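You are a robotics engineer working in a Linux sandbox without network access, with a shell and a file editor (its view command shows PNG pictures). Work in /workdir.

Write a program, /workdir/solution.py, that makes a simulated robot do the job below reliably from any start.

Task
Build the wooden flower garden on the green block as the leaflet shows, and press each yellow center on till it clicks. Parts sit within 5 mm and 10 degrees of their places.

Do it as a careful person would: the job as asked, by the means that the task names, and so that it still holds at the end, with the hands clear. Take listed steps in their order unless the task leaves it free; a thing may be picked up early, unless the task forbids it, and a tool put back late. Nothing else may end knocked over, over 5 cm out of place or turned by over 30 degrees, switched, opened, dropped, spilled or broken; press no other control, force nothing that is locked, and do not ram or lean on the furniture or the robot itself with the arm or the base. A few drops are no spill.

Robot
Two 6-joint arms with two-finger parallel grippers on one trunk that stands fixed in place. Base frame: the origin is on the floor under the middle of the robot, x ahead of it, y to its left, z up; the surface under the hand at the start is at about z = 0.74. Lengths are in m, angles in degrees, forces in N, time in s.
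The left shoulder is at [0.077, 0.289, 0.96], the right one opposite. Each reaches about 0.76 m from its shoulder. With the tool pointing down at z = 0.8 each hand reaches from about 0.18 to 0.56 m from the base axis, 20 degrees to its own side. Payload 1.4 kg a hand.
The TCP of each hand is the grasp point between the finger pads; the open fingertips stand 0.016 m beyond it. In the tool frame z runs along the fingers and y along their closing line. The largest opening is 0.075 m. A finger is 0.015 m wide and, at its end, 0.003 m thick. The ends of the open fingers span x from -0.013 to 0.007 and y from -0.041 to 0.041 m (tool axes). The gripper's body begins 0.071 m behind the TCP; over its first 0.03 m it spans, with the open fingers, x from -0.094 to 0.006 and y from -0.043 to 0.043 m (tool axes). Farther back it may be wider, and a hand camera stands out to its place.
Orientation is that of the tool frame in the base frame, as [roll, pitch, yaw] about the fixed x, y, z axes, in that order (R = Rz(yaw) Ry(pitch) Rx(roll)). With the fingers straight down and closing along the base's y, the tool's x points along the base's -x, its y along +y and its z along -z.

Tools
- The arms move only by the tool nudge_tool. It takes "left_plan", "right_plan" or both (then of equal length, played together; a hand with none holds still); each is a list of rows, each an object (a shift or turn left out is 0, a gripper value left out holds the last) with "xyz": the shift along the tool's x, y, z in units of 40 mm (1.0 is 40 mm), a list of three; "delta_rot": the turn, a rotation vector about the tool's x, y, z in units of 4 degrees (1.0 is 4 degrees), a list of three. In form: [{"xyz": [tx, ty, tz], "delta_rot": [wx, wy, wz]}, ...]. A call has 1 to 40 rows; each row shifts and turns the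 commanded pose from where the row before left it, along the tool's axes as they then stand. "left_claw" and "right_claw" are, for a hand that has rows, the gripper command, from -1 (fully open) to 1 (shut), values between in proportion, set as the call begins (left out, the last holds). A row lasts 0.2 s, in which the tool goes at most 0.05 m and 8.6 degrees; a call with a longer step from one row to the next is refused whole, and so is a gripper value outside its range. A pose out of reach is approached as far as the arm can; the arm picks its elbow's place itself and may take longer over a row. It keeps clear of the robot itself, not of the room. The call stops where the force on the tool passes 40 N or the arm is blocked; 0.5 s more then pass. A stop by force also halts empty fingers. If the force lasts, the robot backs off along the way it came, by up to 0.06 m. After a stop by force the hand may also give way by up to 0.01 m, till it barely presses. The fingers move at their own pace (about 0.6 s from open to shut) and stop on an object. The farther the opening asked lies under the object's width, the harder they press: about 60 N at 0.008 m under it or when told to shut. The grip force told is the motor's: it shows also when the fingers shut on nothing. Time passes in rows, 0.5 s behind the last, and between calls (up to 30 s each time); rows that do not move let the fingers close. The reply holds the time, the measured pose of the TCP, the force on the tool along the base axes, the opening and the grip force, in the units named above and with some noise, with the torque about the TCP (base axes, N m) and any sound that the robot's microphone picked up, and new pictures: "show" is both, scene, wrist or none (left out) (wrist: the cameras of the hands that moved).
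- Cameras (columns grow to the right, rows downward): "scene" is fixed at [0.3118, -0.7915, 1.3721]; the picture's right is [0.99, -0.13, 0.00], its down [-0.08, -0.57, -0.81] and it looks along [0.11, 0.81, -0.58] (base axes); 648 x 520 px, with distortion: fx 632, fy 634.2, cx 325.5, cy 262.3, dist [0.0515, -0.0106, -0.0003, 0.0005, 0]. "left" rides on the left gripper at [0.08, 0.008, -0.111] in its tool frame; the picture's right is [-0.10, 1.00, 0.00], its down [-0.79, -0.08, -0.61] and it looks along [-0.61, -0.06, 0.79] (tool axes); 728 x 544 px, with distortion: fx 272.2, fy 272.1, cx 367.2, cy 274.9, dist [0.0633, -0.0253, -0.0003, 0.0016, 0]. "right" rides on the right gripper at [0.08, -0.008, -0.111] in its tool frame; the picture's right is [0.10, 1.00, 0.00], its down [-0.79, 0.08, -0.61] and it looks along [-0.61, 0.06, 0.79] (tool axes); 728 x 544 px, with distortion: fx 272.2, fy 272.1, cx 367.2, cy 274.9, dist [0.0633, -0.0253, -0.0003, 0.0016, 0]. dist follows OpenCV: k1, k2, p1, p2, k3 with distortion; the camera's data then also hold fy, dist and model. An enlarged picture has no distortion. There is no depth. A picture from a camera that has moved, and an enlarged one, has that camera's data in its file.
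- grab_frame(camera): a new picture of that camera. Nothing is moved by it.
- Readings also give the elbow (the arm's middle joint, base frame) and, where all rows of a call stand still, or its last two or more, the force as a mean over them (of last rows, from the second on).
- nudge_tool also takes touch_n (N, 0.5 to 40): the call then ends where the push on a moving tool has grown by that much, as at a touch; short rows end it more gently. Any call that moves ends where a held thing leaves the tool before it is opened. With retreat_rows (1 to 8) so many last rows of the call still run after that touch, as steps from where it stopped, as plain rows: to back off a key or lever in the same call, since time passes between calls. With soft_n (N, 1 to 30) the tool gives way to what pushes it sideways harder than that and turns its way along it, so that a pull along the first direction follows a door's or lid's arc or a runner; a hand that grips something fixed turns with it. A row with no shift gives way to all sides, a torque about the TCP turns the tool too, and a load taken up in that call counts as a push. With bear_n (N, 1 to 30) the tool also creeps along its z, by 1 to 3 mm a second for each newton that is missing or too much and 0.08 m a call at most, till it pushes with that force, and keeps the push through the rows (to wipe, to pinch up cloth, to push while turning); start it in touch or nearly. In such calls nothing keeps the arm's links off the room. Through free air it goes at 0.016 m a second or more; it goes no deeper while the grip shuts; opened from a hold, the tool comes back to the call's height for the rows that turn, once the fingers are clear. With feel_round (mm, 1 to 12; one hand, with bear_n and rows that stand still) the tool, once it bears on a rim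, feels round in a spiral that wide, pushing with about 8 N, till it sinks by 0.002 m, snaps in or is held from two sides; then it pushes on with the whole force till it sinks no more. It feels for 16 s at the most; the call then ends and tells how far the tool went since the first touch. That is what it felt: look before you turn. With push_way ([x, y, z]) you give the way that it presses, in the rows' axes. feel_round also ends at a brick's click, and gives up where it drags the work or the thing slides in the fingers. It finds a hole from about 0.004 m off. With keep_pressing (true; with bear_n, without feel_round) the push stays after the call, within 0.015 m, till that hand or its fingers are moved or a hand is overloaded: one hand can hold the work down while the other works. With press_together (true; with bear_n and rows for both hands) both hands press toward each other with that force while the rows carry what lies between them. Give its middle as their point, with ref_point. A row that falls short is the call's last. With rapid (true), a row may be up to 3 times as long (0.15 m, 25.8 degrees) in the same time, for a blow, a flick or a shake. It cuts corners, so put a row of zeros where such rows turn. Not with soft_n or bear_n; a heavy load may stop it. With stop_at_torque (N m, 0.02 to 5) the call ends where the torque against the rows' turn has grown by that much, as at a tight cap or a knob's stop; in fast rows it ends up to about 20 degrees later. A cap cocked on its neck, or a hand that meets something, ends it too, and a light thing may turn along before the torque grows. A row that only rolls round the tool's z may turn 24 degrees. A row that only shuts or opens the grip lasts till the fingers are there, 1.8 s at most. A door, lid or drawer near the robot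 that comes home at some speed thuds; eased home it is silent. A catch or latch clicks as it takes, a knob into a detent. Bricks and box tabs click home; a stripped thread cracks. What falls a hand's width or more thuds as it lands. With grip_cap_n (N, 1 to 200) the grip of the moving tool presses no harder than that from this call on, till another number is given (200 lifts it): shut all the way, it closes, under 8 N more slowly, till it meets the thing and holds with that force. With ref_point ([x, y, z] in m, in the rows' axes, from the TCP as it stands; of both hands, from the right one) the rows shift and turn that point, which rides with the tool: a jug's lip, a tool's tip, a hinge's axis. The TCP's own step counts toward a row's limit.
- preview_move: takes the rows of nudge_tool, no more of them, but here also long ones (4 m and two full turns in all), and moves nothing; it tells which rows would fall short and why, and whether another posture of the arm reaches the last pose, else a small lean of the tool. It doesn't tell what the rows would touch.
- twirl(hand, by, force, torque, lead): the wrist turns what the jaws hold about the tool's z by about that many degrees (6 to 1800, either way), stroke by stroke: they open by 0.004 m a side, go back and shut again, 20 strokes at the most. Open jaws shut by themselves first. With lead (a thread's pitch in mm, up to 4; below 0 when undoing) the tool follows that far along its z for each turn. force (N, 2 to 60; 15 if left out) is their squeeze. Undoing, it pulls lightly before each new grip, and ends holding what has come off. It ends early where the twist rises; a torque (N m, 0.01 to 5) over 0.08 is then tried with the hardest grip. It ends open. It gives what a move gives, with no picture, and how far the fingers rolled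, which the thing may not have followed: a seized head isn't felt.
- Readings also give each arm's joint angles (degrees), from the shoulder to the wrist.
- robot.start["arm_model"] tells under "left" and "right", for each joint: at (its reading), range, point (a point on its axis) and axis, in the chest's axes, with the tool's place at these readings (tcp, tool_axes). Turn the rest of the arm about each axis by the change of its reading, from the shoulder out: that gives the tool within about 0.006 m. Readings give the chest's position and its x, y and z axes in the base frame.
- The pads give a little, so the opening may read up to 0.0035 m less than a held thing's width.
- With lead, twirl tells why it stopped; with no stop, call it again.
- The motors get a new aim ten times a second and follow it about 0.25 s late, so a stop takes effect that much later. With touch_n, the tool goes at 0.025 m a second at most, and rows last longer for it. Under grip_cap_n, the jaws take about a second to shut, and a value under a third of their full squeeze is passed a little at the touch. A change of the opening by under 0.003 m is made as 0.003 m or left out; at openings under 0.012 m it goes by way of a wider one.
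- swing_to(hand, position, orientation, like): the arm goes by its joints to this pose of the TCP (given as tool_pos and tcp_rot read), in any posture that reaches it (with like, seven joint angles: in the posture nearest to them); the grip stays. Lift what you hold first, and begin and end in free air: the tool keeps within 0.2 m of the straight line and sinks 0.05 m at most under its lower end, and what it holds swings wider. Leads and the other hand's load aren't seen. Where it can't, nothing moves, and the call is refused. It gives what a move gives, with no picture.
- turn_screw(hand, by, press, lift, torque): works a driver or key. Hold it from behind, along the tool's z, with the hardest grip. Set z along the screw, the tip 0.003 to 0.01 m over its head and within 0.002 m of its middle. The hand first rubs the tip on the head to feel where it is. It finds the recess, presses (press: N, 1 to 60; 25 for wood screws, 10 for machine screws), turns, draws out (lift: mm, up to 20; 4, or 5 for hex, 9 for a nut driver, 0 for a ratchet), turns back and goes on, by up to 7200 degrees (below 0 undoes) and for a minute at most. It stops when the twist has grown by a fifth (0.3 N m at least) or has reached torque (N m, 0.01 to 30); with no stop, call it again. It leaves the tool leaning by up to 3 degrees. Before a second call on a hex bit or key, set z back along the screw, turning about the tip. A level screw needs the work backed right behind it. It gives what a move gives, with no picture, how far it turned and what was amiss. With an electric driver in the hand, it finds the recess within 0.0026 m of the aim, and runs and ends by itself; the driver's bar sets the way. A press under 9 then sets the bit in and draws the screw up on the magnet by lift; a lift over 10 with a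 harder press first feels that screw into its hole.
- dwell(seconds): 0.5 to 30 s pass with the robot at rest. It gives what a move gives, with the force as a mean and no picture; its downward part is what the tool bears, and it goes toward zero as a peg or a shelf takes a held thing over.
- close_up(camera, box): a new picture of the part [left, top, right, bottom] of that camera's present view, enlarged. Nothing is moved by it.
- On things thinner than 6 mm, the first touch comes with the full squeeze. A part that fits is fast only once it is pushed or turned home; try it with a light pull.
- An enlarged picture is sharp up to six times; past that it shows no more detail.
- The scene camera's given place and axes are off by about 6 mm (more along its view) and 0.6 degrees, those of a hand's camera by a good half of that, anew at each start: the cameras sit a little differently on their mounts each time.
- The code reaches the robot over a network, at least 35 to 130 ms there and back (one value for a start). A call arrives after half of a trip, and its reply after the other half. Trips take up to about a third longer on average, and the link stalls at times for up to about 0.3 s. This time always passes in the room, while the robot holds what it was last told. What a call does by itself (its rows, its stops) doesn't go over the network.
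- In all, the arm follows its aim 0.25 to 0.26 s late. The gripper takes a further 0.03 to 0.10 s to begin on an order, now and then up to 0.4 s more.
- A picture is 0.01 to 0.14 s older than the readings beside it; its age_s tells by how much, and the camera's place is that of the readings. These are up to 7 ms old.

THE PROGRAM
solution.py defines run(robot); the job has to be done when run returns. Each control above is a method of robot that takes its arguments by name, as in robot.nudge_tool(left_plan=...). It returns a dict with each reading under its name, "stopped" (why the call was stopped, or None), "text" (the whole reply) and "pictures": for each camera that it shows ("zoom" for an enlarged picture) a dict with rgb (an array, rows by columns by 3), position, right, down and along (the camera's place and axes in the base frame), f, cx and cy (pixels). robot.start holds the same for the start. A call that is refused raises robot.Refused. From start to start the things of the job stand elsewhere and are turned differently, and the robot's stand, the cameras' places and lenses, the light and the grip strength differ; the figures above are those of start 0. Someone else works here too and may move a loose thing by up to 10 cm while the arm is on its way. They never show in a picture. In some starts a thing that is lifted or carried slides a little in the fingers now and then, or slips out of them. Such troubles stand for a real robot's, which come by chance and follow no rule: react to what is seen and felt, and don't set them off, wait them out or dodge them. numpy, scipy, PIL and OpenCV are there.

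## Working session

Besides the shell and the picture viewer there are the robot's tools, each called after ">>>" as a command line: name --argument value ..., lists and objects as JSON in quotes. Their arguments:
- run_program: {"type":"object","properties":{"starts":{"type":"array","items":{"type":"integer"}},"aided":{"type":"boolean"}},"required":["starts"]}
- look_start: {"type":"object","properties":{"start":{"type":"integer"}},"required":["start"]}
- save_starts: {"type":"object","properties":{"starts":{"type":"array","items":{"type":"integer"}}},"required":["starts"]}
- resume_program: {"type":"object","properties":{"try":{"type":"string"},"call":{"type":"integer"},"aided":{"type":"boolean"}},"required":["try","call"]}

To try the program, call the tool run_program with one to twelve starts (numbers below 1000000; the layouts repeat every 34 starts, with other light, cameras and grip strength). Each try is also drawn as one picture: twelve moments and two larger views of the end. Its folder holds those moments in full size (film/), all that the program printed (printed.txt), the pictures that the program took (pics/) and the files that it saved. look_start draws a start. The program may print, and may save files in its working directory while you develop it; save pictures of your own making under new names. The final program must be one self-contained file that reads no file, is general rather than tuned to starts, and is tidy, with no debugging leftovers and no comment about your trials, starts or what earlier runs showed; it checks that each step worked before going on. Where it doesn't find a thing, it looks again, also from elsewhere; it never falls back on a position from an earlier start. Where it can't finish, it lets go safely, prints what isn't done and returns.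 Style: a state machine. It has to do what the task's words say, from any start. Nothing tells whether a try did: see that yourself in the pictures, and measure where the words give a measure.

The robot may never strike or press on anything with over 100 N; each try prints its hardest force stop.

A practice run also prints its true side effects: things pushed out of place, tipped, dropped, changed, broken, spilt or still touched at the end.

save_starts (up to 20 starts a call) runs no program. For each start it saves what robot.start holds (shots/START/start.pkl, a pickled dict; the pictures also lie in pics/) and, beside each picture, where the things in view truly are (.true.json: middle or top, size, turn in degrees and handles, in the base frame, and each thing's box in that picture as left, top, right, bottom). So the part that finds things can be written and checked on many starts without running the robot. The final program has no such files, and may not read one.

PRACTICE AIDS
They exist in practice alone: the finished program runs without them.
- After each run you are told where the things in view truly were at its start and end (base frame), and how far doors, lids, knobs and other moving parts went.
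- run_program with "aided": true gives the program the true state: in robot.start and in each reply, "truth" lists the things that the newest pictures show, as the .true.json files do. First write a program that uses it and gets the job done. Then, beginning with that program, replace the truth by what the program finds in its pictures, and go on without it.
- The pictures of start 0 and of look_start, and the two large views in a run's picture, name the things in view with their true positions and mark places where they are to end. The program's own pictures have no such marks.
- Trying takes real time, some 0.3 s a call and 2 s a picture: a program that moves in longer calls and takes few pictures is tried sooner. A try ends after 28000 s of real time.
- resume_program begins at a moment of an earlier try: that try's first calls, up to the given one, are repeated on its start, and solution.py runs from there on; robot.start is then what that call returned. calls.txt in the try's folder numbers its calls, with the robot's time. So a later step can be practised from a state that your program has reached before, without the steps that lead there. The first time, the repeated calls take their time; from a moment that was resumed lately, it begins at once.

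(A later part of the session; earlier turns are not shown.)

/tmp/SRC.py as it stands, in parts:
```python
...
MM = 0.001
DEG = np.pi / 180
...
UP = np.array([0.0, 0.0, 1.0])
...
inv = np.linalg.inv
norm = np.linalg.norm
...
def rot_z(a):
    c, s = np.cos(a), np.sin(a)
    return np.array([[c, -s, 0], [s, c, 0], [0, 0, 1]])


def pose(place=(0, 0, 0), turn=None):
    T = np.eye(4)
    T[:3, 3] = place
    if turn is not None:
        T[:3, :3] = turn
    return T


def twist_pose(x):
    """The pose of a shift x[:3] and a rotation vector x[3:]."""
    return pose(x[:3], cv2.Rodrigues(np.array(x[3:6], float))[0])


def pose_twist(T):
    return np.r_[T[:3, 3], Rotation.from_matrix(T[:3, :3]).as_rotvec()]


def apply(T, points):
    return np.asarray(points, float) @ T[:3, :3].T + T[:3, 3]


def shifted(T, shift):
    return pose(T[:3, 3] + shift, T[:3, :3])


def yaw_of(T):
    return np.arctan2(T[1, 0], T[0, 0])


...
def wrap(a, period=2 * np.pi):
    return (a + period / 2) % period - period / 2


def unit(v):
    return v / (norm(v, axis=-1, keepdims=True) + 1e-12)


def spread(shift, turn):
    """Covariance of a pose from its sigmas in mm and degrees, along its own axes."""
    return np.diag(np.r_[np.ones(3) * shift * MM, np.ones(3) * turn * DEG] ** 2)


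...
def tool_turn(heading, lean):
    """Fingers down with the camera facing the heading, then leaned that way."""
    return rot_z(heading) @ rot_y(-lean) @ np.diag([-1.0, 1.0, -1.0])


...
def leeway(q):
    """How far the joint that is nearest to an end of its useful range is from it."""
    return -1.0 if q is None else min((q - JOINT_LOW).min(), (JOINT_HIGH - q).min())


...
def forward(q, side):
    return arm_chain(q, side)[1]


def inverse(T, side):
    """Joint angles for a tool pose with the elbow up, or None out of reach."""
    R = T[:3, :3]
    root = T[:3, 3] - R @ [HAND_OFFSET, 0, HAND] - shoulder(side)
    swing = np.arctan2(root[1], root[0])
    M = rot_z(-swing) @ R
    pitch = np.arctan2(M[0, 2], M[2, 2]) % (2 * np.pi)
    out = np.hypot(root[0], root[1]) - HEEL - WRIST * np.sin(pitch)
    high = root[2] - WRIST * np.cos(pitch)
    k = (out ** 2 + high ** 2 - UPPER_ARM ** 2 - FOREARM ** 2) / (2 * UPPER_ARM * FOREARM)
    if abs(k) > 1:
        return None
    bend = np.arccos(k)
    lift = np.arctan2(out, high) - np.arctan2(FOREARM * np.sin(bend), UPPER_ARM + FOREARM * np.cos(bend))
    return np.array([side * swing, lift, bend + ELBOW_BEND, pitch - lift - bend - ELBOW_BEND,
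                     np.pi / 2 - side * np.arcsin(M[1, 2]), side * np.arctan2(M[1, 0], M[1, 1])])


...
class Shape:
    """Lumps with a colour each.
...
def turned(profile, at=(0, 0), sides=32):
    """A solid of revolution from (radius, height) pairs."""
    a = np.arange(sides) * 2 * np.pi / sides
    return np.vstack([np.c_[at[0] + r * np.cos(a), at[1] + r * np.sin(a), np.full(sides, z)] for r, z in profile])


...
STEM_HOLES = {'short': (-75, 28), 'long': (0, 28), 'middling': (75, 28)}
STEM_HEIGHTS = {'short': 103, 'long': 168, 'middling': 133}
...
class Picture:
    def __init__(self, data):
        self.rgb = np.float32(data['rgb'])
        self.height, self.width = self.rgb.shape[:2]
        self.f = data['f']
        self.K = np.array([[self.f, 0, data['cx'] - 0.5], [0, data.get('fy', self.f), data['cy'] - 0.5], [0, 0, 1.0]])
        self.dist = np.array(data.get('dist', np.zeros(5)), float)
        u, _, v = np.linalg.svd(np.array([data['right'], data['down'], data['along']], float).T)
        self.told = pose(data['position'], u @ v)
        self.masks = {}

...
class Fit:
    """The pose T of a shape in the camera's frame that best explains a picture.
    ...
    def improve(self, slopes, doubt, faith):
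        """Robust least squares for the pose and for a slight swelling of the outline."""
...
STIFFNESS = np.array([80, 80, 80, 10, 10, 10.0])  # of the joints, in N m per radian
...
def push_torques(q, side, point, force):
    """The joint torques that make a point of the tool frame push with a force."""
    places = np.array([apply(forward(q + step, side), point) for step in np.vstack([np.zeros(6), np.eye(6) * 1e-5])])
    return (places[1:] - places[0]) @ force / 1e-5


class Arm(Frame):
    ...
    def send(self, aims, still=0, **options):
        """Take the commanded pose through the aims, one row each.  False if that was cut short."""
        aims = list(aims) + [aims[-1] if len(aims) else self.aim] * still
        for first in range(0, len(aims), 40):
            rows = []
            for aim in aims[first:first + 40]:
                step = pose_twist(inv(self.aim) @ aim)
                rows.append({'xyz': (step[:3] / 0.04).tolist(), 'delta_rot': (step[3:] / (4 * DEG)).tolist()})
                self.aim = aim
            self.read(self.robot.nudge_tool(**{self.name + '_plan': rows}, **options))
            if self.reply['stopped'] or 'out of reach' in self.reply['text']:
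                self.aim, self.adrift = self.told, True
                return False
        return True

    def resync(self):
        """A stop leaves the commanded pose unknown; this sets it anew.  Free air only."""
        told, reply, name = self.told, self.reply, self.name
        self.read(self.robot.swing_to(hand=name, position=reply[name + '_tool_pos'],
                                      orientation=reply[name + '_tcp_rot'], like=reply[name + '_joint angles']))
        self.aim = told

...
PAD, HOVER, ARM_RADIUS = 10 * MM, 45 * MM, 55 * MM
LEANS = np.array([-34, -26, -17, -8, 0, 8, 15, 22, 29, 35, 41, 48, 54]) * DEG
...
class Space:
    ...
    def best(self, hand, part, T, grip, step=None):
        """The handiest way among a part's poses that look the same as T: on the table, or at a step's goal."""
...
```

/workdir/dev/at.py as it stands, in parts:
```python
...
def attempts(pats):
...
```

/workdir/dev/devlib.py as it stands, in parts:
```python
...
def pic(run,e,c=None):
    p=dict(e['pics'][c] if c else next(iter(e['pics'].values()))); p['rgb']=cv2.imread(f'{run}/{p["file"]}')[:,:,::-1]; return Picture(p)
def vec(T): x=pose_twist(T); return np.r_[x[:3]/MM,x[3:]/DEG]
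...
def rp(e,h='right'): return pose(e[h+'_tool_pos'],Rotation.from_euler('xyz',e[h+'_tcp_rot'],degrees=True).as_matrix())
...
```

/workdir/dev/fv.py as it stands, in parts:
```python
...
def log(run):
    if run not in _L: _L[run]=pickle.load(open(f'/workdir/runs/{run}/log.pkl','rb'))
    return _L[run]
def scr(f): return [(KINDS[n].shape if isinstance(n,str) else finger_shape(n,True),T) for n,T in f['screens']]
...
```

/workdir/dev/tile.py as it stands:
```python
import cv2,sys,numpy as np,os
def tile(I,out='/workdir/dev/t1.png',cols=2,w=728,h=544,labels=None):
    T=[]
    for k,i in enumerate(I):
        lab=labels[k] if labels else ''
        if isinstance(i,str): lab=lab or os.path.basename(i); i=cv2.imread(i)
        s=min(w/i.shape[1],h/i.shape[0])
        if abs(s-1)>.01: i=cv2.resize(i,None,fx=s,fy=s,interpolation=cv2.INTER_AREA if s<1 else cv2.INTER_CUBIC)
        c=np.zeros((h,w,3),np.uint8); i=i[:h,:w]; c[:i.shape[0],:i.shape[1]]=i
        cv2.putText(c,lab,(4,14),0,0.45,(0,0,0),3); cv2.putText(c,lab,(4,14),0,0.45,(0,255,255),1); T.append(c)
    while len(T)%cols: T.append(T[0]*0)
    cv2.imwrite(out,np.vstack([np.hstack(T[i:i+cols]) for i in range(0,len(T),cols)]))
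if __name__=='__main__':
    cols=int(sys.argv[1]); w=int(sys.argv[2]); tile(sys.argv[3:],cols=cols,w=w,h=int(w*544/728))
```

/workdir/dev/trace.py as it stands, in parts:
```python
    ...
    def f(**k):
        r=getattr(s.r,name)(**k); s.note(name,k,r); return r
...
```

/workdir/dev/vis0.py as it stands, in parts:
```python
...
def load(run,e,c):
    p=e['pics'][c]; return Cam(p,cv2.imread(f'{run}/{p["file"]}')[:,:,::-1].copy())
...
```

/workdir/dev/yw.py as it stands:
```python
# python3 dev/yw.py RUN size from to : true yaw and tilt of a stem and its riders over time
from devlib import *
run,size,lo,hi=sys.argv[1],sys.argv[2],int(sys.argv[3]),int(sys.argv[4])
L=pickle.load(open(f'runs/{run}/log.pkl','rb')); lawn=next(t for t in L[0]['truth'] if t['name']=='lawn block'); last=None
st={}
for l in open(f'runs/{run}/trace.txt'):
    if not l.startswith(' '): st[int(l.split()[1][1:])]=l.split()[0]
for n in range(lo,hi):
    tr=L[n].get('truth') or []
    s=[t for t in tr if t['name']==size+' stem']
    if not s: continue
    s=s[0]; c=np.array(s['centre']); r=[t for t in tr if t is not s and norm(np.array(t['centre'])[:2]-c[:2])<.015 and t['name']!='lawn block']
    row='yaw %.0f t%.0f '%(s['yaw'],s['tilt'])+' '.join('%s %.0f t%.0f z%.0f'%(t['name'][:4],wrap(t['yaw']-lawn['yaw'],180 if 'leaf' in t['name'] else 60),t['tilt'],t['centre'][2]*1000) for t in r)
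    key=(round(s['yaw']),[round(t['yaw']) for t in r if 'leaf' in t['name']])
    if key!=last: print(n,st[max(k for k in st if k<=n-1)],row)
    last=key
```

```bash
cd /workdir && export OMP_NUM_THREADS=1; sed -i 's/key=(round(s\[.yaw.\]),\[round(t\[.yaw.\]) for t in r if .leaf. in t\[.name.\]\])/key=(round(s["yaw"]),[round(t["yaw"]) for t in r])/; s/row=.yaw %.0f t%.0f .%(s\[.yaw.\],s\[.tilt.\])/row="yaw %.0f t%.0f z%.0f "%(s["yaw"],s["tilt"],c[2]*1000)/' dev/yw.py; python3 dev/yw.py 024_start18 long 818 930; awk '/^ENTER @819/,/^CARRY/' runs/024_start18/trace.txt | cut -c1-200 | head -5;  awk '/^PRESS @82/,/^CARRY/' runs/024_start18/trace.txt | cut -c1-220 | head -30; python3 dev/yw.py 024_start16 short 430 452;  awk '/^PRESS @43/,/^CHECK/' runs/024_start16/trace.txt | cut -c1-220 | head -30
```

```text
818 LINE_UP yaw -122 t0 z832 leaf 1 t0 z860 purp 0 t0 z902 flow 8 t1 z929
834 PRESS yaw -124 t5 z832 leaf -1 t5 z860 purp -1 t5 z902 flow 7 t2 z918
835 PRESS yaw -123 t3 z832 leaf 0 t3 z860 purp 0 t3 z902 flow 7 t4 z917
838 BACK_OUT yaw -122 t2 z832 leaf -24 t2 z860 purp -18 t2 z902 flow 7 t1 z937
840 CARRY yaw -122 t3 z832 leaf -24 t3 z860 purp -18 t3 z902 flow 6 t2 z940
844 LINE_UP yaw -122 t3 z832 leaf -24 t3 z860 purp -18 t3 z902 flow 7 t2 z943
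845 LINE_UP yaw -122 t3 z832 leaf -24 t3 z860 purp -18 t3 z902 flow 6 t2 z929
848 ENTER yaw -122 t3 z832 leaf -24 t3 z860 purp -18 t3 z902 flow 7 t3 z937
849 ENTER yaw -122 t3 z832 leaf -24 t3 z860 purp -18 t3 z902 flow 6 t3 z928
850 ENTER yaw -122 t3 z832 leaf -24 t3 z860 purp -18 t3 z902 flow 7 t2 z940
851 ENTER yaw -122 t3 z832 leaf -24 t3 z860 purp -18 t3 z902 flow 6 t2 z927
852 ENTER yaw -122 t3 z832 leaf -24 t3 z860 purp -18 t3 z902 flow 7 t3 z938
853 ENTER yaw -122 t3 z832 leaf -24 t3 z860 purp -18 t3 z902 flow 6 t2 z928
856 ENTER yaw -122 t3 z832 leaf -24 t3 z860 purp -18 t3 z902 flow 7 t2 z938
857 ENTER yaw -122 t3 z832 leaf -24 t3 z860 purp -18 t3 z902 flow 6 t2 z927
859 BACK_OUT yaw -115 t3 z832 leaf 39 t3 z860 purp -22 t3 z902 flow 6 t3 z941
860 CARRY yaw -115 t3 z832 leaf 39 t3 z860 purp -22 t3 z902
862 LINE_UP yaw -115 t3 z832 leaf 39 t3 z860 purp -22 t3 z902 flow 6 t2 z940
870 PRESS yaw -115 t2 z832 leaf 39 t2 z860 purp -22 t2 z902 flow 5 t2 z917
876 PRESS yaw -117 t2 z832 leaf 37 t2 z861 purp -24 t2 z903 flow 3 t2 z916
877 PRESS yaw -119 t2 z832 leaf 35 t2 z860 purp -26 t2 z902 flow 1 t2 z916
899 STRAIGHTEN yaw -108 t3 z832 leaf 46 t3 z861 purp 1 t3 z903 flow 12 t3 z916
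PRESS @828 t1236
    @829 t1238 off [-1.0 0.5 1.9] F [0.2 -0.1 3.5] op 17.5 sq 51  
    @830 t1240 off [-1.7 2.8 1.7] F [-1.3 -0.1 6.7] op 17.5 sq 51  
    @831 t1241 off [-2.2 3.7 1.8] F [0.4 1.0 10.0] op 17.5 sq 51  
    @832 t1243 off [-2.3 4.4 1.0] F [0.8 -0.2 12.7] op 17.5 sq 51  
    @833 t1244 off [-2.7 6.2 0.9] F [-0.1 0.5 14.9] op 17.5 sq 51  
    @834 t1246 off [-8.0 16.3 6.9] F [0.6 -0.5 1.0] op 17.5 sq 51 STOP stopped in row 5 (right hand): the arm was blocked; the commanded pose is now the measured one
    @835 t1248 off [2.8 -6.7 1.8] F [0.1 -0.3 -0.2] op 17.5 sq 51  
    @836 t1249 off [2.7 -6.7 1.8] F [0.5 0.3 -0.1] op 17.5 sq 51  
    @837 t1250 off [2.7 -6.7 1.8] F [-0.3 1.0 0.4] op 17.5 sq 51  
BACK_OUT @837 t1250
CARRY @838 t1251
430 LINE_UP yaw -153 t0 z799 pink -1 t0 z837 leaf -1 t0 z795 flow -9 t1 z864
433 ENTER yaw -153 t0 z799 pink -1 t0 z837 leaf -1 t0 z795 flow -8 t1 z870
436 ENTER yaw -153 t0 z799 pink -1 t0 z837 leaf -1 t0 z795 flow -9 t1 z859
437 ENTER yaw -153 t0 z799 pink -1 t0 z837 leaf -1 t0 z795 flow -8 t0 z870
441 PRESS yaw -153 t1 z799 pink -1 t1 z837 leaf -1 t1 z795 flow -9 t1 z852
446 PRESS yaw -153 t1 z799 pink -1 t1 z837 leaf -1 t1 z795 flow -8 t1 z850
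448 RELEASE yaw -153 t0 z799 pink -1 t0 z837 leaf -10 t0 z795 flow -8 t0 z851
```

```bash
cd /workdir && cat dev/lg.py; cat dev/at.py
```

```text
from fv import *
import fv, devlib
G=Fit.improve.__globals__
old=Shape('green',[prism([(s*x,f*y) for x,y in [(29.9, 0), (27.4, 4.1), (22.9, 7.9), (17, 9.9), (10.9, 8.9), (6, 7.35)] for f in(1,-1)],.1,8.9) for s in(1,-1)]+[prism([(i * x, j * y) for x, y in ((6, 7.35), (0, 7.9)) for i in (1, -1) for j in (1, -1)], 0.1, 8.9)],[turned([(4.56, 8.9)], sides=16)])
kind=sys.argv[1]; out={}
for r in pickle.load(open('/tmp/tru.pkl','rb')):
    if r['kind']!=kind or r['pt']>3: continue
    e=log(r['run'])[r['n']]; f=[f for f in e['extra']['fits'] if kind in f['name']][0]; P=pic('/workdir/runs/'+r['run'],e)
    up=f['T'][:3,2]; tocam=unit(-f['T'][:3,3]-up*(-f['T'][:3,3]@up)); cov=spread([2,2,2],[2.5,2.5,5]) if kind!='leaf' or r['lean']==999 else spread([2,2,2],[2.5,1,5])
    out.setdefault('was',[]).append((r['err'][0],r['err'][2],0,0))
    for name,S,soft in ((('old',old,0),('old.3',old,.3)) if kind=='leaf' else ())+tuple(('new%.1f'%s,KINDS[f['name']].shape,s) for s in(0,.15,.3,.6)):
        G['SOFT']=soft*MM; x=Fit(P,S,f['T'],cov,scr(f)); d=(x.T-f['T'])[:3,3]/MM
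        out.setdefault(name,[]).append((r['err'][0]-d@tocam,r['err'][2]-d@up,x.support,np.arccos(min(1,x.T[:3,2]@up))/DEG))
for k,v in out.items(): v=np.array(v); print('%-7s'%k,len(v),v.mean(0).round(2),v.std(0).round(2),'max',np.abs(v[:,0]).max().round(1))
if len(sys.argv)>2:
    rs=[r for r in pickle.load(open('/tmp/tru.pkl','rb')) if r['kind']==kind and r['pt']<=3]
    for r,v in zip(rs,out['new0.3']):
        if abs(v[0])>.9: print(r['run'],r['n'],r['hand'],r['lean'],r['gx'],'tilt',r['tilt'],r['err'].round(1),np.round(v,1))
from devlib import *
import re
GATE={'fence':18,'toadstool':18,'stem':18,'leaf':60,'blossom':18,'center':9}
def attempts(pats):
  out=[]
  for run in sorted(sum((glob.glob('runs/'+p+'*') for p in pats),[])):
    L=pickle.load(open(run+'/log.pkl','rb')); yaw=next(t['yaw'] for t in L[0]['truth'] if t['name']=='lawn block')*DEG
    state=None; prev=None
    for l in open(run+'/trace.txt'):
        if l[0]!=' ':
            state=l.split()[0]
            if state=='APPROACH': w=l.split(); k=w.index('lean'); hand=w[k-1]; name=w[k-2]; lean=int(w[k+1]); full=' '.join(w[3:k-1])
            if state=='ENTER': done=False
            continue
        m=re.match(r'\s+(?:@(\d+) t\d+ |=)off \[(\S+) (\S+) (\S+)\](?: F \[(\S+) (\S+) (\S+)\])?',l)
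        if not m or state!='ENTER' or done: continue
        o=np.array(m.groups()[1:4],float); g=GATE[name]
        if m[1] and prev is not None and prev[2]<g+7 and o[2]<prev[2]-.3 and o[2]<g+.8:
            T=rp(L[int(m[1])],hand); Rr=rot_z(yaw-yaw_of(T@pose(turn=np.diag([-1,1,-1.]))))
            okk=o[2]<max(g-5.5+3.2,6)
            out.append(dict(run=run[5:],n=int(m[1]),name=name,full=full,hand=hand,lean=lean,h=Rr@prev-[0,0,g],e=Rr@o-[0,0,g],ok=okk,F=float(m[7]))); done=okk
        prev=o
  return out
if __name__=='__main__':
  A=attempts(sys.argv[1:])
  for nm in GATE:
    a=[x for x in A if x['name']==nm]; print('==',nm,len(a),sum(x['ok'] for x in a))
    s=np.array([[*x['h'],*x['e']] for x in a if x['ok']]); print(' ok mean',s.mean(0),'sd',s.std(0))
    if nm in('blossom','center','leaf'):
      for x in a:
        if not x['ok'] and not(x['run'].endswith('25') and x['n']>500): print('  X',x['run'],x['n'],x['full'][:3],x['hand'][0],x['lean'],x['h'].round(1),x['e'].round(1),x['F'])
```

```bash
cd /workdir && export OMP_NUM_THREADS=1; python3 dev/tru.py 022 023 024 >/dev/null; cat > dev/bl.py <<'E'
from fv import *
G=Fit.improve.__globals__
def blossom(colour,R=18,r=9.5,b=0,core=18.5,h=9,lo=0):
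    prof=[(r,lo),(r,h)] if not b else [(r-b,lo),(r,lo+b),(r,h-b),(r-b,h)]
    petals = [turned(prof, (R * np.cos(a), R * np.sin(a)), 24) for a in np.arange(6) * 60 * DEG]
    return Shape(colour, petals + [turned([(core, lo), (core, h)], sides=12)], [turned([(2.85, h)], sides=16)])
V=eval(sys.argv[1]); out={}
S={(k,c):blossom(c,**v) for k,v in V.items() for c in('pink','red','purple')}
for r in pickle.load(open('/tmp/tru.pkl','rb')):
    if r['kind']!='blossom' or r['pt']>3: continue
    e=log(r['run'])[r['n']]; f=[f for f in e['extra']['fits'] if 'blossom' in f['name']][0]; P=pic('/workdir/runs/'+r['run'],e); c=f['name'].split()[0]
    up=f['T'][:3,2]; tocam=unit(-f['T'][:3,3]-up*(-f['T'][:3,3]@up)); cov=spread([2,2,2],[2.5,2.5,5])
    out.setdefault('was '+r['run'][:3],[]).append((r['err'][0],r['err'][2],0,0,0))
    out.setdefault('was '+c,[]).append((r['err'][0],r['err'][2],0,0,0))
    for k in V:
        x=Fit(P,S[k,c],f['T'],cov,scr(f)); d=(x.T-f['T'])[:3,3]/MM
        o=x.offsets[x.good]; out.setdefault(k,[]).append((r['err'][0]-d@tocam,r['err'][2]-d@up,x.support,np.arccos(min(1,x.T[:3,2]@up))/DEG,np.sqrt(np.mean(o**2))/x.scale/MM))
for k,v in sorted(out.items()): v=np.array(v); print('%-11s'%k,len(v),v.mean(0).round(3),v.std(0).round(2))
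E
python3 dev/bl.py "dict(base={},r96=dict(r=9.6),R181=dict(R=18.1),b5=dict(b=.5),b5r96=dict(b=.5,r=9.6),b3=dict(b=.3))"
```

```text
R181        75 [-0.19 -0.18  0.98  0.09  0.08] [ 0.41  0.36  0.02  0.11  0.01]
b3          75 [-0.93 -0.72  0.97  0.30  0.11] [ 0.47  0.39  0.02  0.16  0.02]
b5          75 [-1.15 -0.85  0.95  0.62  0.13] [ 0.56  0.39  0.02  0.28  0.02]
b5r96       75 [-0.80 -0.60  0.95  0.59  0.13] [ 0.57  0.38  0.02  0.28  0.02]
base        75 [-0.55 -0.44  0.98  0.10  0.09] [ 0.42  0.37  0.02  0.11  0.01]
r96         75 [-0.13 -0.14  0.98  0.09  0.09] [ 0.40  0.36  0.02  0.11  0.01]
was 022     27 [-0.32 -0.34  0.00  0.00  0.00] [ 0.39  0.36  0.00  0.00  0.00]
was 023     17 [-0.55 -0.43  0.00  0.00  0.00] [ 0.35  0.38  0.00  0.00  0.00]
was 024     31 [-0.56 -0.38  0.00  0.00  0.00] [ 0.43  0.35  0.00  0.00  0.00]
was pink    27 [-0.28 -0.30  0.00  0.00  0.00] [ 0.38  0.30  0.00  0.00  0.00]
was purple  27 [-0.67 -0.50  0.00  0.00  0.00] [ 0.34  0.34  0.00  0.00  0.00]
was red     21 [-0.46 -0.31  0.00  0.00  0.00] [ 0.42  0.43  0.00  0.00  0.00]
```

```bash
cd /workdir && export OMP_NUM_THREADS=1; cat > /tmp/a.py <<'E'
import sys; sys.path.insert(0,'/workdir/dev')
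from at import *
A=attempts(['023','024']); last=None
for x in A:
    if x['name'] in('stem','toadstool','fence'):
        key=(x['run'],x['full'])
        if key!=last: row=[]; seq=[]
        row.append(x); last=key
        if x['ok'] and len(row)>1: print(x['run'],x['n'],x['full'][:5],x['hand'][0],x['lean'],' '.join('(%.1f,%.1f)>%s'%(*y['h'][:2],'ok' if y['ok'] else '(%.0f,%.0f,%.1f)'%tuple(y['e'])) for y in row))
E
python3 /tmp/a.py
```

```text
023_start1 90 toads r -17 (-0.3,-0.9)>(-0,-1,0.1) (-0.1,-0.4)>(-0,-1,0.4) (-0.2,-0.5)>(-0,-1,0.1) (-0.3,0.1)>ok
023_start13 48 fence r 8 (-0.3,-0.7)>(2,0,0.0) (-0.2,-0.1)>ok
023_start13 85 toads r 0 (-0.1,-0.6)>ok (-0.2,-0.2)>ok
023_start13 129 long  r 15 (-0.5,0.1)>(-1,0,-1.2) (0.2,0.3)>ok
023_start21 70 toads r 8 (0.1,-0.5)>(0,1,-1.9) (0.3,0.2)>ok
023_start21 100 long  r 8 (-0.3,0.1)>(-1,1,0.5) (-0.3,-0.1)>ok
023_start8 119 long  r 15 (0.5,-0.9)>(-2,0,-0.8) (0.1,0.3)>(-1,-0,-0.2) (-0.5,-0.2)>(2,1,0.1) (-0.4,-0.0)>(0,1,0.2) (-0.5,0.3)>ok
024_start12 138 middl r 15 (0.2,0.4)>(1,1,0.0) (-0.5,-0.2)>ok
024_start12 176 short r 15 (-0.3,0.3)>(-1,0,-1.6) (0.1,-0.0)>ok
024_start14 111 middl r 8 (0.3,0.2)>(-1,-1,0.0) (-0.1,-0.4)>ok
024_start15 85 long  r 8 (-0.0,0.6)>(0,1,-1.0) (-0.2,-0.3)>ok
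024_start16 95 long  r 22 (0.3,0.7)>(1,0,-0.7) (-0.1,0.1)>ok
024_start17 40 fence r 8 (0.1,-0.1)>(1,0,-0.2) (0.1,-0.2)>ok
024_start17 87 long  r 15 (0.0,0.4)>(-1,-0,-0.5) (-0.4,0.3)>ok
024_start17 120 middl r 8 (-0.6,0.1)>(-1,0,-0.3) (0.1,0.3)>ok
024_start18 57 fence r 8 (-0.1,0.2)>(2,-0,0.6) (0.2,-0.7)>ok
024_start18 93 toads r 22 (0.4,0.2)>(0,1,-0.3) (-0.1,-0.2)>ok
024_start18 158 long  r 22 (0.5,-0.1)>(1,-1,0.2) (0.5,-0.9)>(1,0,0.1) (-0.1,0.4)>(-1,1,-1.1) (-0.4,-0.1)>(1,-1,-0.4) (-0.2,-0.4)>ok
024_start18 210 middl r 15 (-0.4,0.0)>(1,-1,-0.1) (0.3,-0.4)>(1,1,0.4) (-0.8,-0.1)>(-0,1,0.0) (0.2,-0.8)>ok
```

```bash
cd /workdir && export OMP_NUM_THREADS=1; cat > dev/pr.py <<'E'
from devlib import *
import re
for run in sorted(sum((glob.glob('runs/'+p+'*') for p in sys.argv[1:]),[])):
    L=pickle.load(open(run+'/log.pkl','rb')); yaw=next(t['yaw'] for t in L[0]['truth'] if t['name']=='lawn block')*DEG; state=None; row=''
    for l in open(run+'/trace.txt'):
        if l[0]!=' ':
            if state=='PRESS': print(run[5:].replace('_start',':'),hand[0],'%3d'%lean,row)
            state=l.split()[0]; row=''; done=False
            if state=='APPROACH': w=l.split(); k=w.index('lean'); hand=w[k-1]; lean=int(w[k+1])
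            continue
        m=re.match(r'\s+@(\d+) t\d+ off \[(\S+) (\S+) (\S+)\] F \[(\S+) (\S+) (\S+)\]',l)
        if m and state=='PRESS':
            T=rp(L[int(m[1])],hand); o=rot_z(yaw-yaw_of(T))@np.array(m.groups()[1:4],float)
            if not row: row='z%.0f h%4.0f '%(T[2,3]*100,wrap(yaw_of(T)-np.pi)/DEG)
            row+=' %s%.0f,%.0f%s'%('' if done else '%.0f:'%float(m[7]),o[0],o[1],'*'*('snap' in l)+'S'*('STOP' in l)); done|='snap' in l
E
python3 dev/pr.py 023 024 | sed 's/-0\b/0/g' | sort -k3 -n
```

```text
023:21 r  -8 z86 h -23  4:1,-1 8:1,0 11:2,0 14:3,0* 2,1 2,0 2,0
023:4 r  -8 z93 h 132  5:0,0 8:1,1 10:1,1 14:2,1 17:2,2 18:3,3* 2,2 2,1 2,1
024:15 r  -8 z93 h 136  4:-1,-1 8:0,-1* 0,-1 1,0 1,0
023:1 r   0 z89 h -12  4:1,-1 7:2,-1 10:2,0* 2,0 2,0 1,0
024:14 r   0 z86 h -36  4:1,0 8:1,1 13:2,1 14:3,2 17:4,3 20:5,3* 4,4 4,3 1,0
023:1 r   8 z86 h  48  5:0,0 8:1,0 12:1,0 14:2,0 17:3,-1* 3,0 3,0 2,0
023:1 r   8 z93 h  18  4:0,0 8:1,0 12:1,0 15:2,0 17:3,0* 2,0 2,0 2,0
023:21 l   8 z90 h -81  5:1,0 10:2,0 11:4,1* 4,1 2,0 2,0
023:30 r   8 z86 h  53  5:0,1 8:-1,1 12:-1,1 14:-1,1* -1,1 0,0 -1,0
023:4 r   8 z89 h  12  5:-1,0 10:-1,1 13:-2,0 15:-2,1 17:-3,1 18:-6,1 22:-7,1* -6,1 -3,0 -3,0
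023:8 r   8 z86 h  52  6:-1,-1 10:0,-1 13:1,-1 15:2,-1* 2,-1 2,0 0,0
024:14 r   8 z93 h   9  3:2,0 8:2,1 9:3,1 13:6,3 16:7,4 21:8,4* 7,4 6,3 2,1
024:15 r   8 z89 h  16  3:1,0 8:1,0 10:2,-1 13:3,-1* 2,-1 1,-1 0,0
023:4 l  15 z87 h -13  4:1,0 10:1,0 12:1,0 16:2,0 19:3,-2 20:5,-3* 4,-2 2,0 1,0
024:12 r  15 z86 h  -5  5:1,0 9:0,-1 10:0,-1 14:1,0* 1,-1 1,-1 0,-1
024:14 r  15 z90 h  54  5:2,-1 10:1,0 13:2,-1 15:3,0* 3,0 2,0 1,0
024:16 r  15 z86 h -36  4:1,1 8:1,1 11:1,1 14:1,1* 1,1 0,1 0,0
024:16 r  15 z93 h  25  5:-2,0 11:0,1* 1,1 0,1 0,1
024:17 l  15 z87 h -11  4:1,-1 7:1,0 12:1,-1 12:3,-3 18:4,-3* 3,-3 2,-1 1,-1
024:18 r  15 z89 h  20  4:1,1 7:0,1 10:-2,2 14:-3,2* -2,2 -1,1 1,1
023:21 l  22 z94 h -97  3:2,2 8:1,1 11:2,2 12:3,2 16:5,3 21:9,5* 4,3 4,2 4,2
024:16 r  22 z89 h  24  4:2,0 8:1,0 11:1,1 14:1,1* 0,1 0,0 0,0
024:17 l  22 z93 h -56  5:1,1 10:-2,0 12:0,1* 1,0 0,0 0,0
024:18 r  22 z86 h -24  6:-1,-1 6:-1,-1 10:-1,-1* -1,-1 -1,-1 -1,-1
023:30 l  29 z91 h -68  5:-1,1 9:-1,1 12:1,1 15:3,2* 1,1 1,1 1,0
024:15 l  29 z86 h -61  5:-1,-1 9:-1,0 12:-2,0 14:-2,0 16:-2,0 19:-2,0* -2,0 -3,0 -3,0
024:17 l  29 z90 h -56  5:1,0 8:0,-1 11:1,-1 14:2,0 16:3,0* 0,0 0,-1 -1,-1
023:8 l  35 z93 h -56  4:1,0 8:-2,0 10:-2,1 14:-4,1 17:-6,2 19:-6,4* -9,3 -8,2 -6,0
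023:8 l  35 z93 h -57  6:-3,0 7:-3,0 11:-3,0 14:-2,0 16:-4,1 2:-16,1S 0:2,1 2:2,1 2:2,1
023:8 r  35 z90 h  38  4:0,-1 6:0,-1 10:-1,-1 13:0,-1 16:0,-2* 0,-1 -1,-1 -1,0
024:12 l  35 z94 h -52  4:0,1 8:-1,1 10:0,0 14:-3,0 17:-2,-1 2:-8,-1*S 1,-1 1,-1 1,-1
024:12 r  41 z89 h  24  3:1,0 7:1,0 11:0,-1 14:0,-1 17:-1,-1* -2,-1 -3,-1 -2,-1
024:18 r  41 z92 h  19  4:-1,0 7:-2,0 9:-2,0 13:-2,1 14:-5,1 18:-8,1 1:-16,1*S -1,0 -1,0 -1,0
024:18 r  41 z92 h  20  4:-1,-1 7:-3,0 10:-4,0 13:-5,0 15:-7,1 1:-18,1S 0:7,-1 0:7,-1 0:7,-1
```

```bash
cd /workdir && export OMP_NUM_THREADS=1; cat > dev/pr2.py <<'E'
from devlib import *
import re
for run in sorted(sum((glob.glob('runs/'+p+'*') for p in sys.argv[1:]),[])):
    L=pickle.load(open(run+'/log.pkl','rb')); aim={h:rp(L[0],h) for h in('left','right')}; A={}
    for n,e in enumerate(L):
        for h in aim:
            for r in e['kw'].get(h+'_plan',[]): aim[h]=aim[h]@twist_pose(np.r_[np.array(r['xyz'])*.04,np.array(r['delta_rot'])*4*DEG])
            A[n,h]=aim[h]
            if h+'_plan' in e['kw'] and (e['stopped'] or 'out of reach' in e['text']): aim[h]=rp(e,h)
            if e['call']=='swing_to' and e['kw']['hand']==h: aim[h]=pose(e['kw']['position'],Rotation.from_euler('xyz',e['kw']['orientation'],degrees=True).as_matrix())
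    state=None
    for l in open(run+'/trace.txt'):
        if l[0]!=' ':
            if state=='PRESS' and (lean>20 or len(row)>5): print(run[5:].replace('_start',':'),hand[0],'%3d'%lean,' | '.join(row[-3:]))
            state=l.split()[0]; row=[]; done=False
            if state=='APPROACH': w=l.split(); k=w.index('lean'); hand=w[k-1]; lean=int(w[k+1])
            continue
        m=re.match(r'\s+@(\d+) t\d+ off \[(\S+) (\S+) (\S+)\] F \[(\S+) (\S+) (\S+)\]',l)
        if m and state=='PRESS' and not done:
            n=int(m[1]); T=rp(L[n-('STOP' in l)],hand); d=vec(inv(T)@A[n,hand]); s=1 if hand=='right' else -1
            dq=(inverse(A[n,hand],s)-inverse(T,s))/DEG
            row.append('%2.0fN %2.0fmm %2.0fdeg q%.0f,%.0f,%.0f,%.0f%s'%(float(m[7]),norm(d[:3]),norm(d[3:]),*dq[1:5],'*'*('snap' in l)+'S'*('STOP' in l))); done='snap' in l or 'STOP' in l
E
python3 dev/pr2.py 022 023 024 | sort -k3 -n | tail -32
```

```text
023:4 r  -8 14N 40mm  8deg q3,3,-0,-5 | 17N 48mm  9deg q3,4,0,-6 | 18N 56mm 11deg q4,4,1,-7*
022:4 r   0 14N 25mm  1deg q3,2,-4,-0 | 18N 30mm  1deg q3,3,-5,-0 | 20N 34mm  2deg q4,3,-5,-0*
024:14 r   0 14N 23mm  4deg q3,1,-2,2 | 17N 27mm  4deg q4,2,-3,3 | 20N 31mm  4deg q4,2,-3,3*
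022:10 r   8 15N 39mm  6deg q4,3,-1,1 | 18N 45mm  6deg q5,3,-2,1 | 22N 50mm  6deg q5,3,-2,1*
022:3 r   8 13N 29mm  5deg q3,2,-1,0 | 17N 35mm  6deg q4,3,-1,0 | 20N 41mm  7deg q5,3,-1,0*
023:4 r   8 17N 35mm  6deg q3,3,-1,0 | 18N 42mm  7deg q4,4,-1,0 | 22N 49mm  8deg q4,4,-0,1*
024:14 r   8 13N 23mm  5deg q3,1,0,0 | 16N 28mm  5deg q4,2,-0,0 | 21N 33mm  6deg q4,2,-1,0*
022:3 r  15 15N 51mm  9deg q4,3,2,0 | 18N 61mm 11deg q5,3,3,0 | 20N 70mm 13deg q6,4,3,0*
023:4 l  15 16N 59mm 10deg q5,3,2,-0 | 19N 69mm 11deg q6,3,2,-0 | 20N 78mm 13deg q7,4,2,-0*
023:21 l  22 12N 66mm 12deg q5,3,4,1 | 16N 80mm 14deg q6,4,4,2 | 21N 89mm 15deg q7,4,4,2*
024:16 r  22  8N 30mm  6deg q2,1,2,0 | 11N 42mm  8deg q3,2,3,1 | 14N 52mm 11deg q4,3,4,1*
024:17 l  22  5N 28mm  5deg q2,2,1,0 | 10N 48mm  8deg q3,3,2,0 | 12N 62mm 11deg q4,4,3,1*
024:18 r  22  6N 18mm  3deg q2,-0,2,-0 |  6N 32mm  6deg q3,0,2,-1 | 10N 44mm  8deg q4,1,2,-1*
022:10 l  29  4N 23mm  4deg q2,0,2,0 |  7N 43mm  8deg q3,2,3,0 | 11N 60mm 11deg q4,2,5,0*
022:30 l  29  9N 53mm  9deg q4,1,4,1 | 11N 73mm 13deg q5,2,6,1 | 15N 90mm 16deg q6,3,7,1*
022:4 l  29 14N 79mm 14deg q5,3,7,0 | 17N 95mm 17deg q6,4,8,1 | 21N 110mm 20deg q6,4,9,1*
023:30 l  29  9N 52mm  9deg q3,1,4,0 | 12N 72mm 13deg q5,2,6,0 | 15N 89mm 16deg q6,3,7,1*
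024:15 l  29 14N 83mm 15deg q5,3,7,0 | 16N 99mm 18deg q6,4,8,0 | 19N 114mm 21deg q7,5,10,1*
024:17 l  29 11N 75mm 12deg q4,3,5,0 | 14N 95mm 16deg q6,4,7,0 | 16N 113mm 19deg q7,5,8,0*
022:8 r  35 11N 59mm 12deg q4,2,6,1 | 14N 75mm 15deg q4,3,7,1 | 16N 89mm 18deg q5,4,9,2*
023:8 l  35 14N 93mm 17deg q5,4,8,-0 | 16N 112mm 21deg q6,5,10,0 |  2N 132mm 24deg q8,5,11,0S
023:8 l  35 14N 94mm 17deg q6,3,8,-0 | 17N 113mm 21deg q7,4,10,0 | 19N 129mm 25deg q8,5,12,1*
023:8 r  35 10N 59mm 12deg q3,3,6,1 | 13N 75mm 15deg q4,3,8,2 | 16N 90mm 18deg q5,4,9,2*
024:12 l  35 14N 104mm 19deg q6,3,10,1 | 17N 126mm 23deg q7,4,12,1 |  2N 148mm 27deg q8,5,14,1*S
024:12 r  41 11N 66mm 13deg q3,3,7,0 | 14N 83mm 16deg q4,3,9,1 | 17N 102mm 20deg q4,4,12,1*
024:18 r  41 13N 81mm 16deg q4,3,10,1 | 15N 99mm 20deg q5,4,12,1 |  1N 117mm 24deg q6,5,14,1S
024:18 r  41 14N 97mm 19deg q5,4,11,1 | 18N 117mm 23deg q6,5,13,1 |  1N 134mm 27deg q7,6,14,1*S
```

```bash
cd /workdir && export OMP_NUM_THREADS=1; ls shots | wc -l; cat > /tmp/a.py <<'E'
import sys; sys.path.insert(0,'/workdir/dev')
from devlib import *
S=pickle.load(open('/workdir/shots/0/start.pkl','rb'))
print([j['range'] for j in S['arm_model']['right']['joints']] if isinstance(S['arm_model']['right'],dict) and 'joints' in S['arm_model']['right'] else S['arm_model']['right'].keys())
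def maxforce(q,side,hi):
    d=push_torques(q,side,2*PAD*UP,-UP)/STIFFNESS; T=forward(q,side)
    for F in range(8,41):
        c=q+d*F+np.array([0,.6,.6,.25,0,0])*DEG
        if c[3]>hi*DEG or norm(pose_twist(inv(T)@forward(c,side))[3:])>24*DEG: break
    return F-1
for s in range(34):
    f=glob.glob(f'/workdir/shots/{s}/pics/*scene*.true.json')
    if not f: continue
    tr=json.load(open(f[0])); tr=tr if isinstance(tr,list) else tr['things']; lawn=next(t for t in tr if t['name']=='lawn block')
    W=pose(np.array(lawn['centre'])+[0,0,.013],rot_z(lawn['yaw']*DEG)); row=''
    for size in('short','middling','long'):
        p=apply(W,np.r_[STEM_HOLES[size],STEM_HEIGHTS[size]-18]*MM); best=[]
        for side in(1,-1):
            for hd in np.arange(-90,91,15)*DEG:
                for lean in LEANS:
                    R=tool_turn(hd,lean); T=pose(p-R[:,2]*PAD,R); q=inverse(T,side); q2=inverse(shifted(T,.029*UP),side)
                    if min(leeway(q),leeway(q2))>3*DEG: best.append((maxforce(q,side,90),round(lean/DEG),round(hd/DEG),side))
        row+=' %s'%(max(best,key=lambda b:(b[0],-abs(b[2]))),)
    if min(int(x.split(',')[0]) for x in row.split('(')[1:])<31: print(s,np.array(lawn['centre'][:2]),row)
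E
python3 /tmp/a.py
```

```text
34
dict_keys(['at', 'range', 'point', 'axis', 'slides', 'tcp', 'tool_axes'])
```

```bash
cd /workdir && export OMP_NUM_THREADS=1; ls shots/18 shots/18/pics; sed -i 's/<31: print/<41 and s in(8,12,18,21,15,30): print/; s/^print(\[j.*/print(S["arm_model"]["right"]["range"])/' /tmp/a.py; python3 /tmp/a.py
```

```text
shots/18:
pics
start.pkl

shots/18/pics:
000_left.json
000_left.png
000_left.true.json
000_right.json
000_right.png
000_right.true.json
000_scene.json
000_scene.png
000_scene.true.json
[[-148.0, 173.0], [-88.0, 118.0], [0.0, 0.0], [2.0, 175.0], [-88.0, 88.0], [2.0, 178.0], [-118.0, 118.0]]
8 [ 0.40 -0.11]  (39, 0, 0, 1) (39, -8, 0, 1) (39, 8, 0, 1)
12 [ 0.40 -0.12]  (39, 0, 0, 1) (39, 0, 0, 1) (39, 8, 0, 1)
15 [ 0.29 -0.19]  (39, -26, 0, 1) (39, -17, 0, 1) (39, -8, 0, 1)
18 [ 0.46 -0.16]  (39, 8, 0, 1) (39, 0, 0, 1) (39, 8, 0, 1)
21 [ 0.29 -0.17]  (39, -17, 0, 1) (39, -26, 0, 1) (39, -17, 0, 1)
30 [ 0.31 -0.08]  (39, -8, 0, 1) (39, -17, 0, 1) (39, -8, 0, 1)
```

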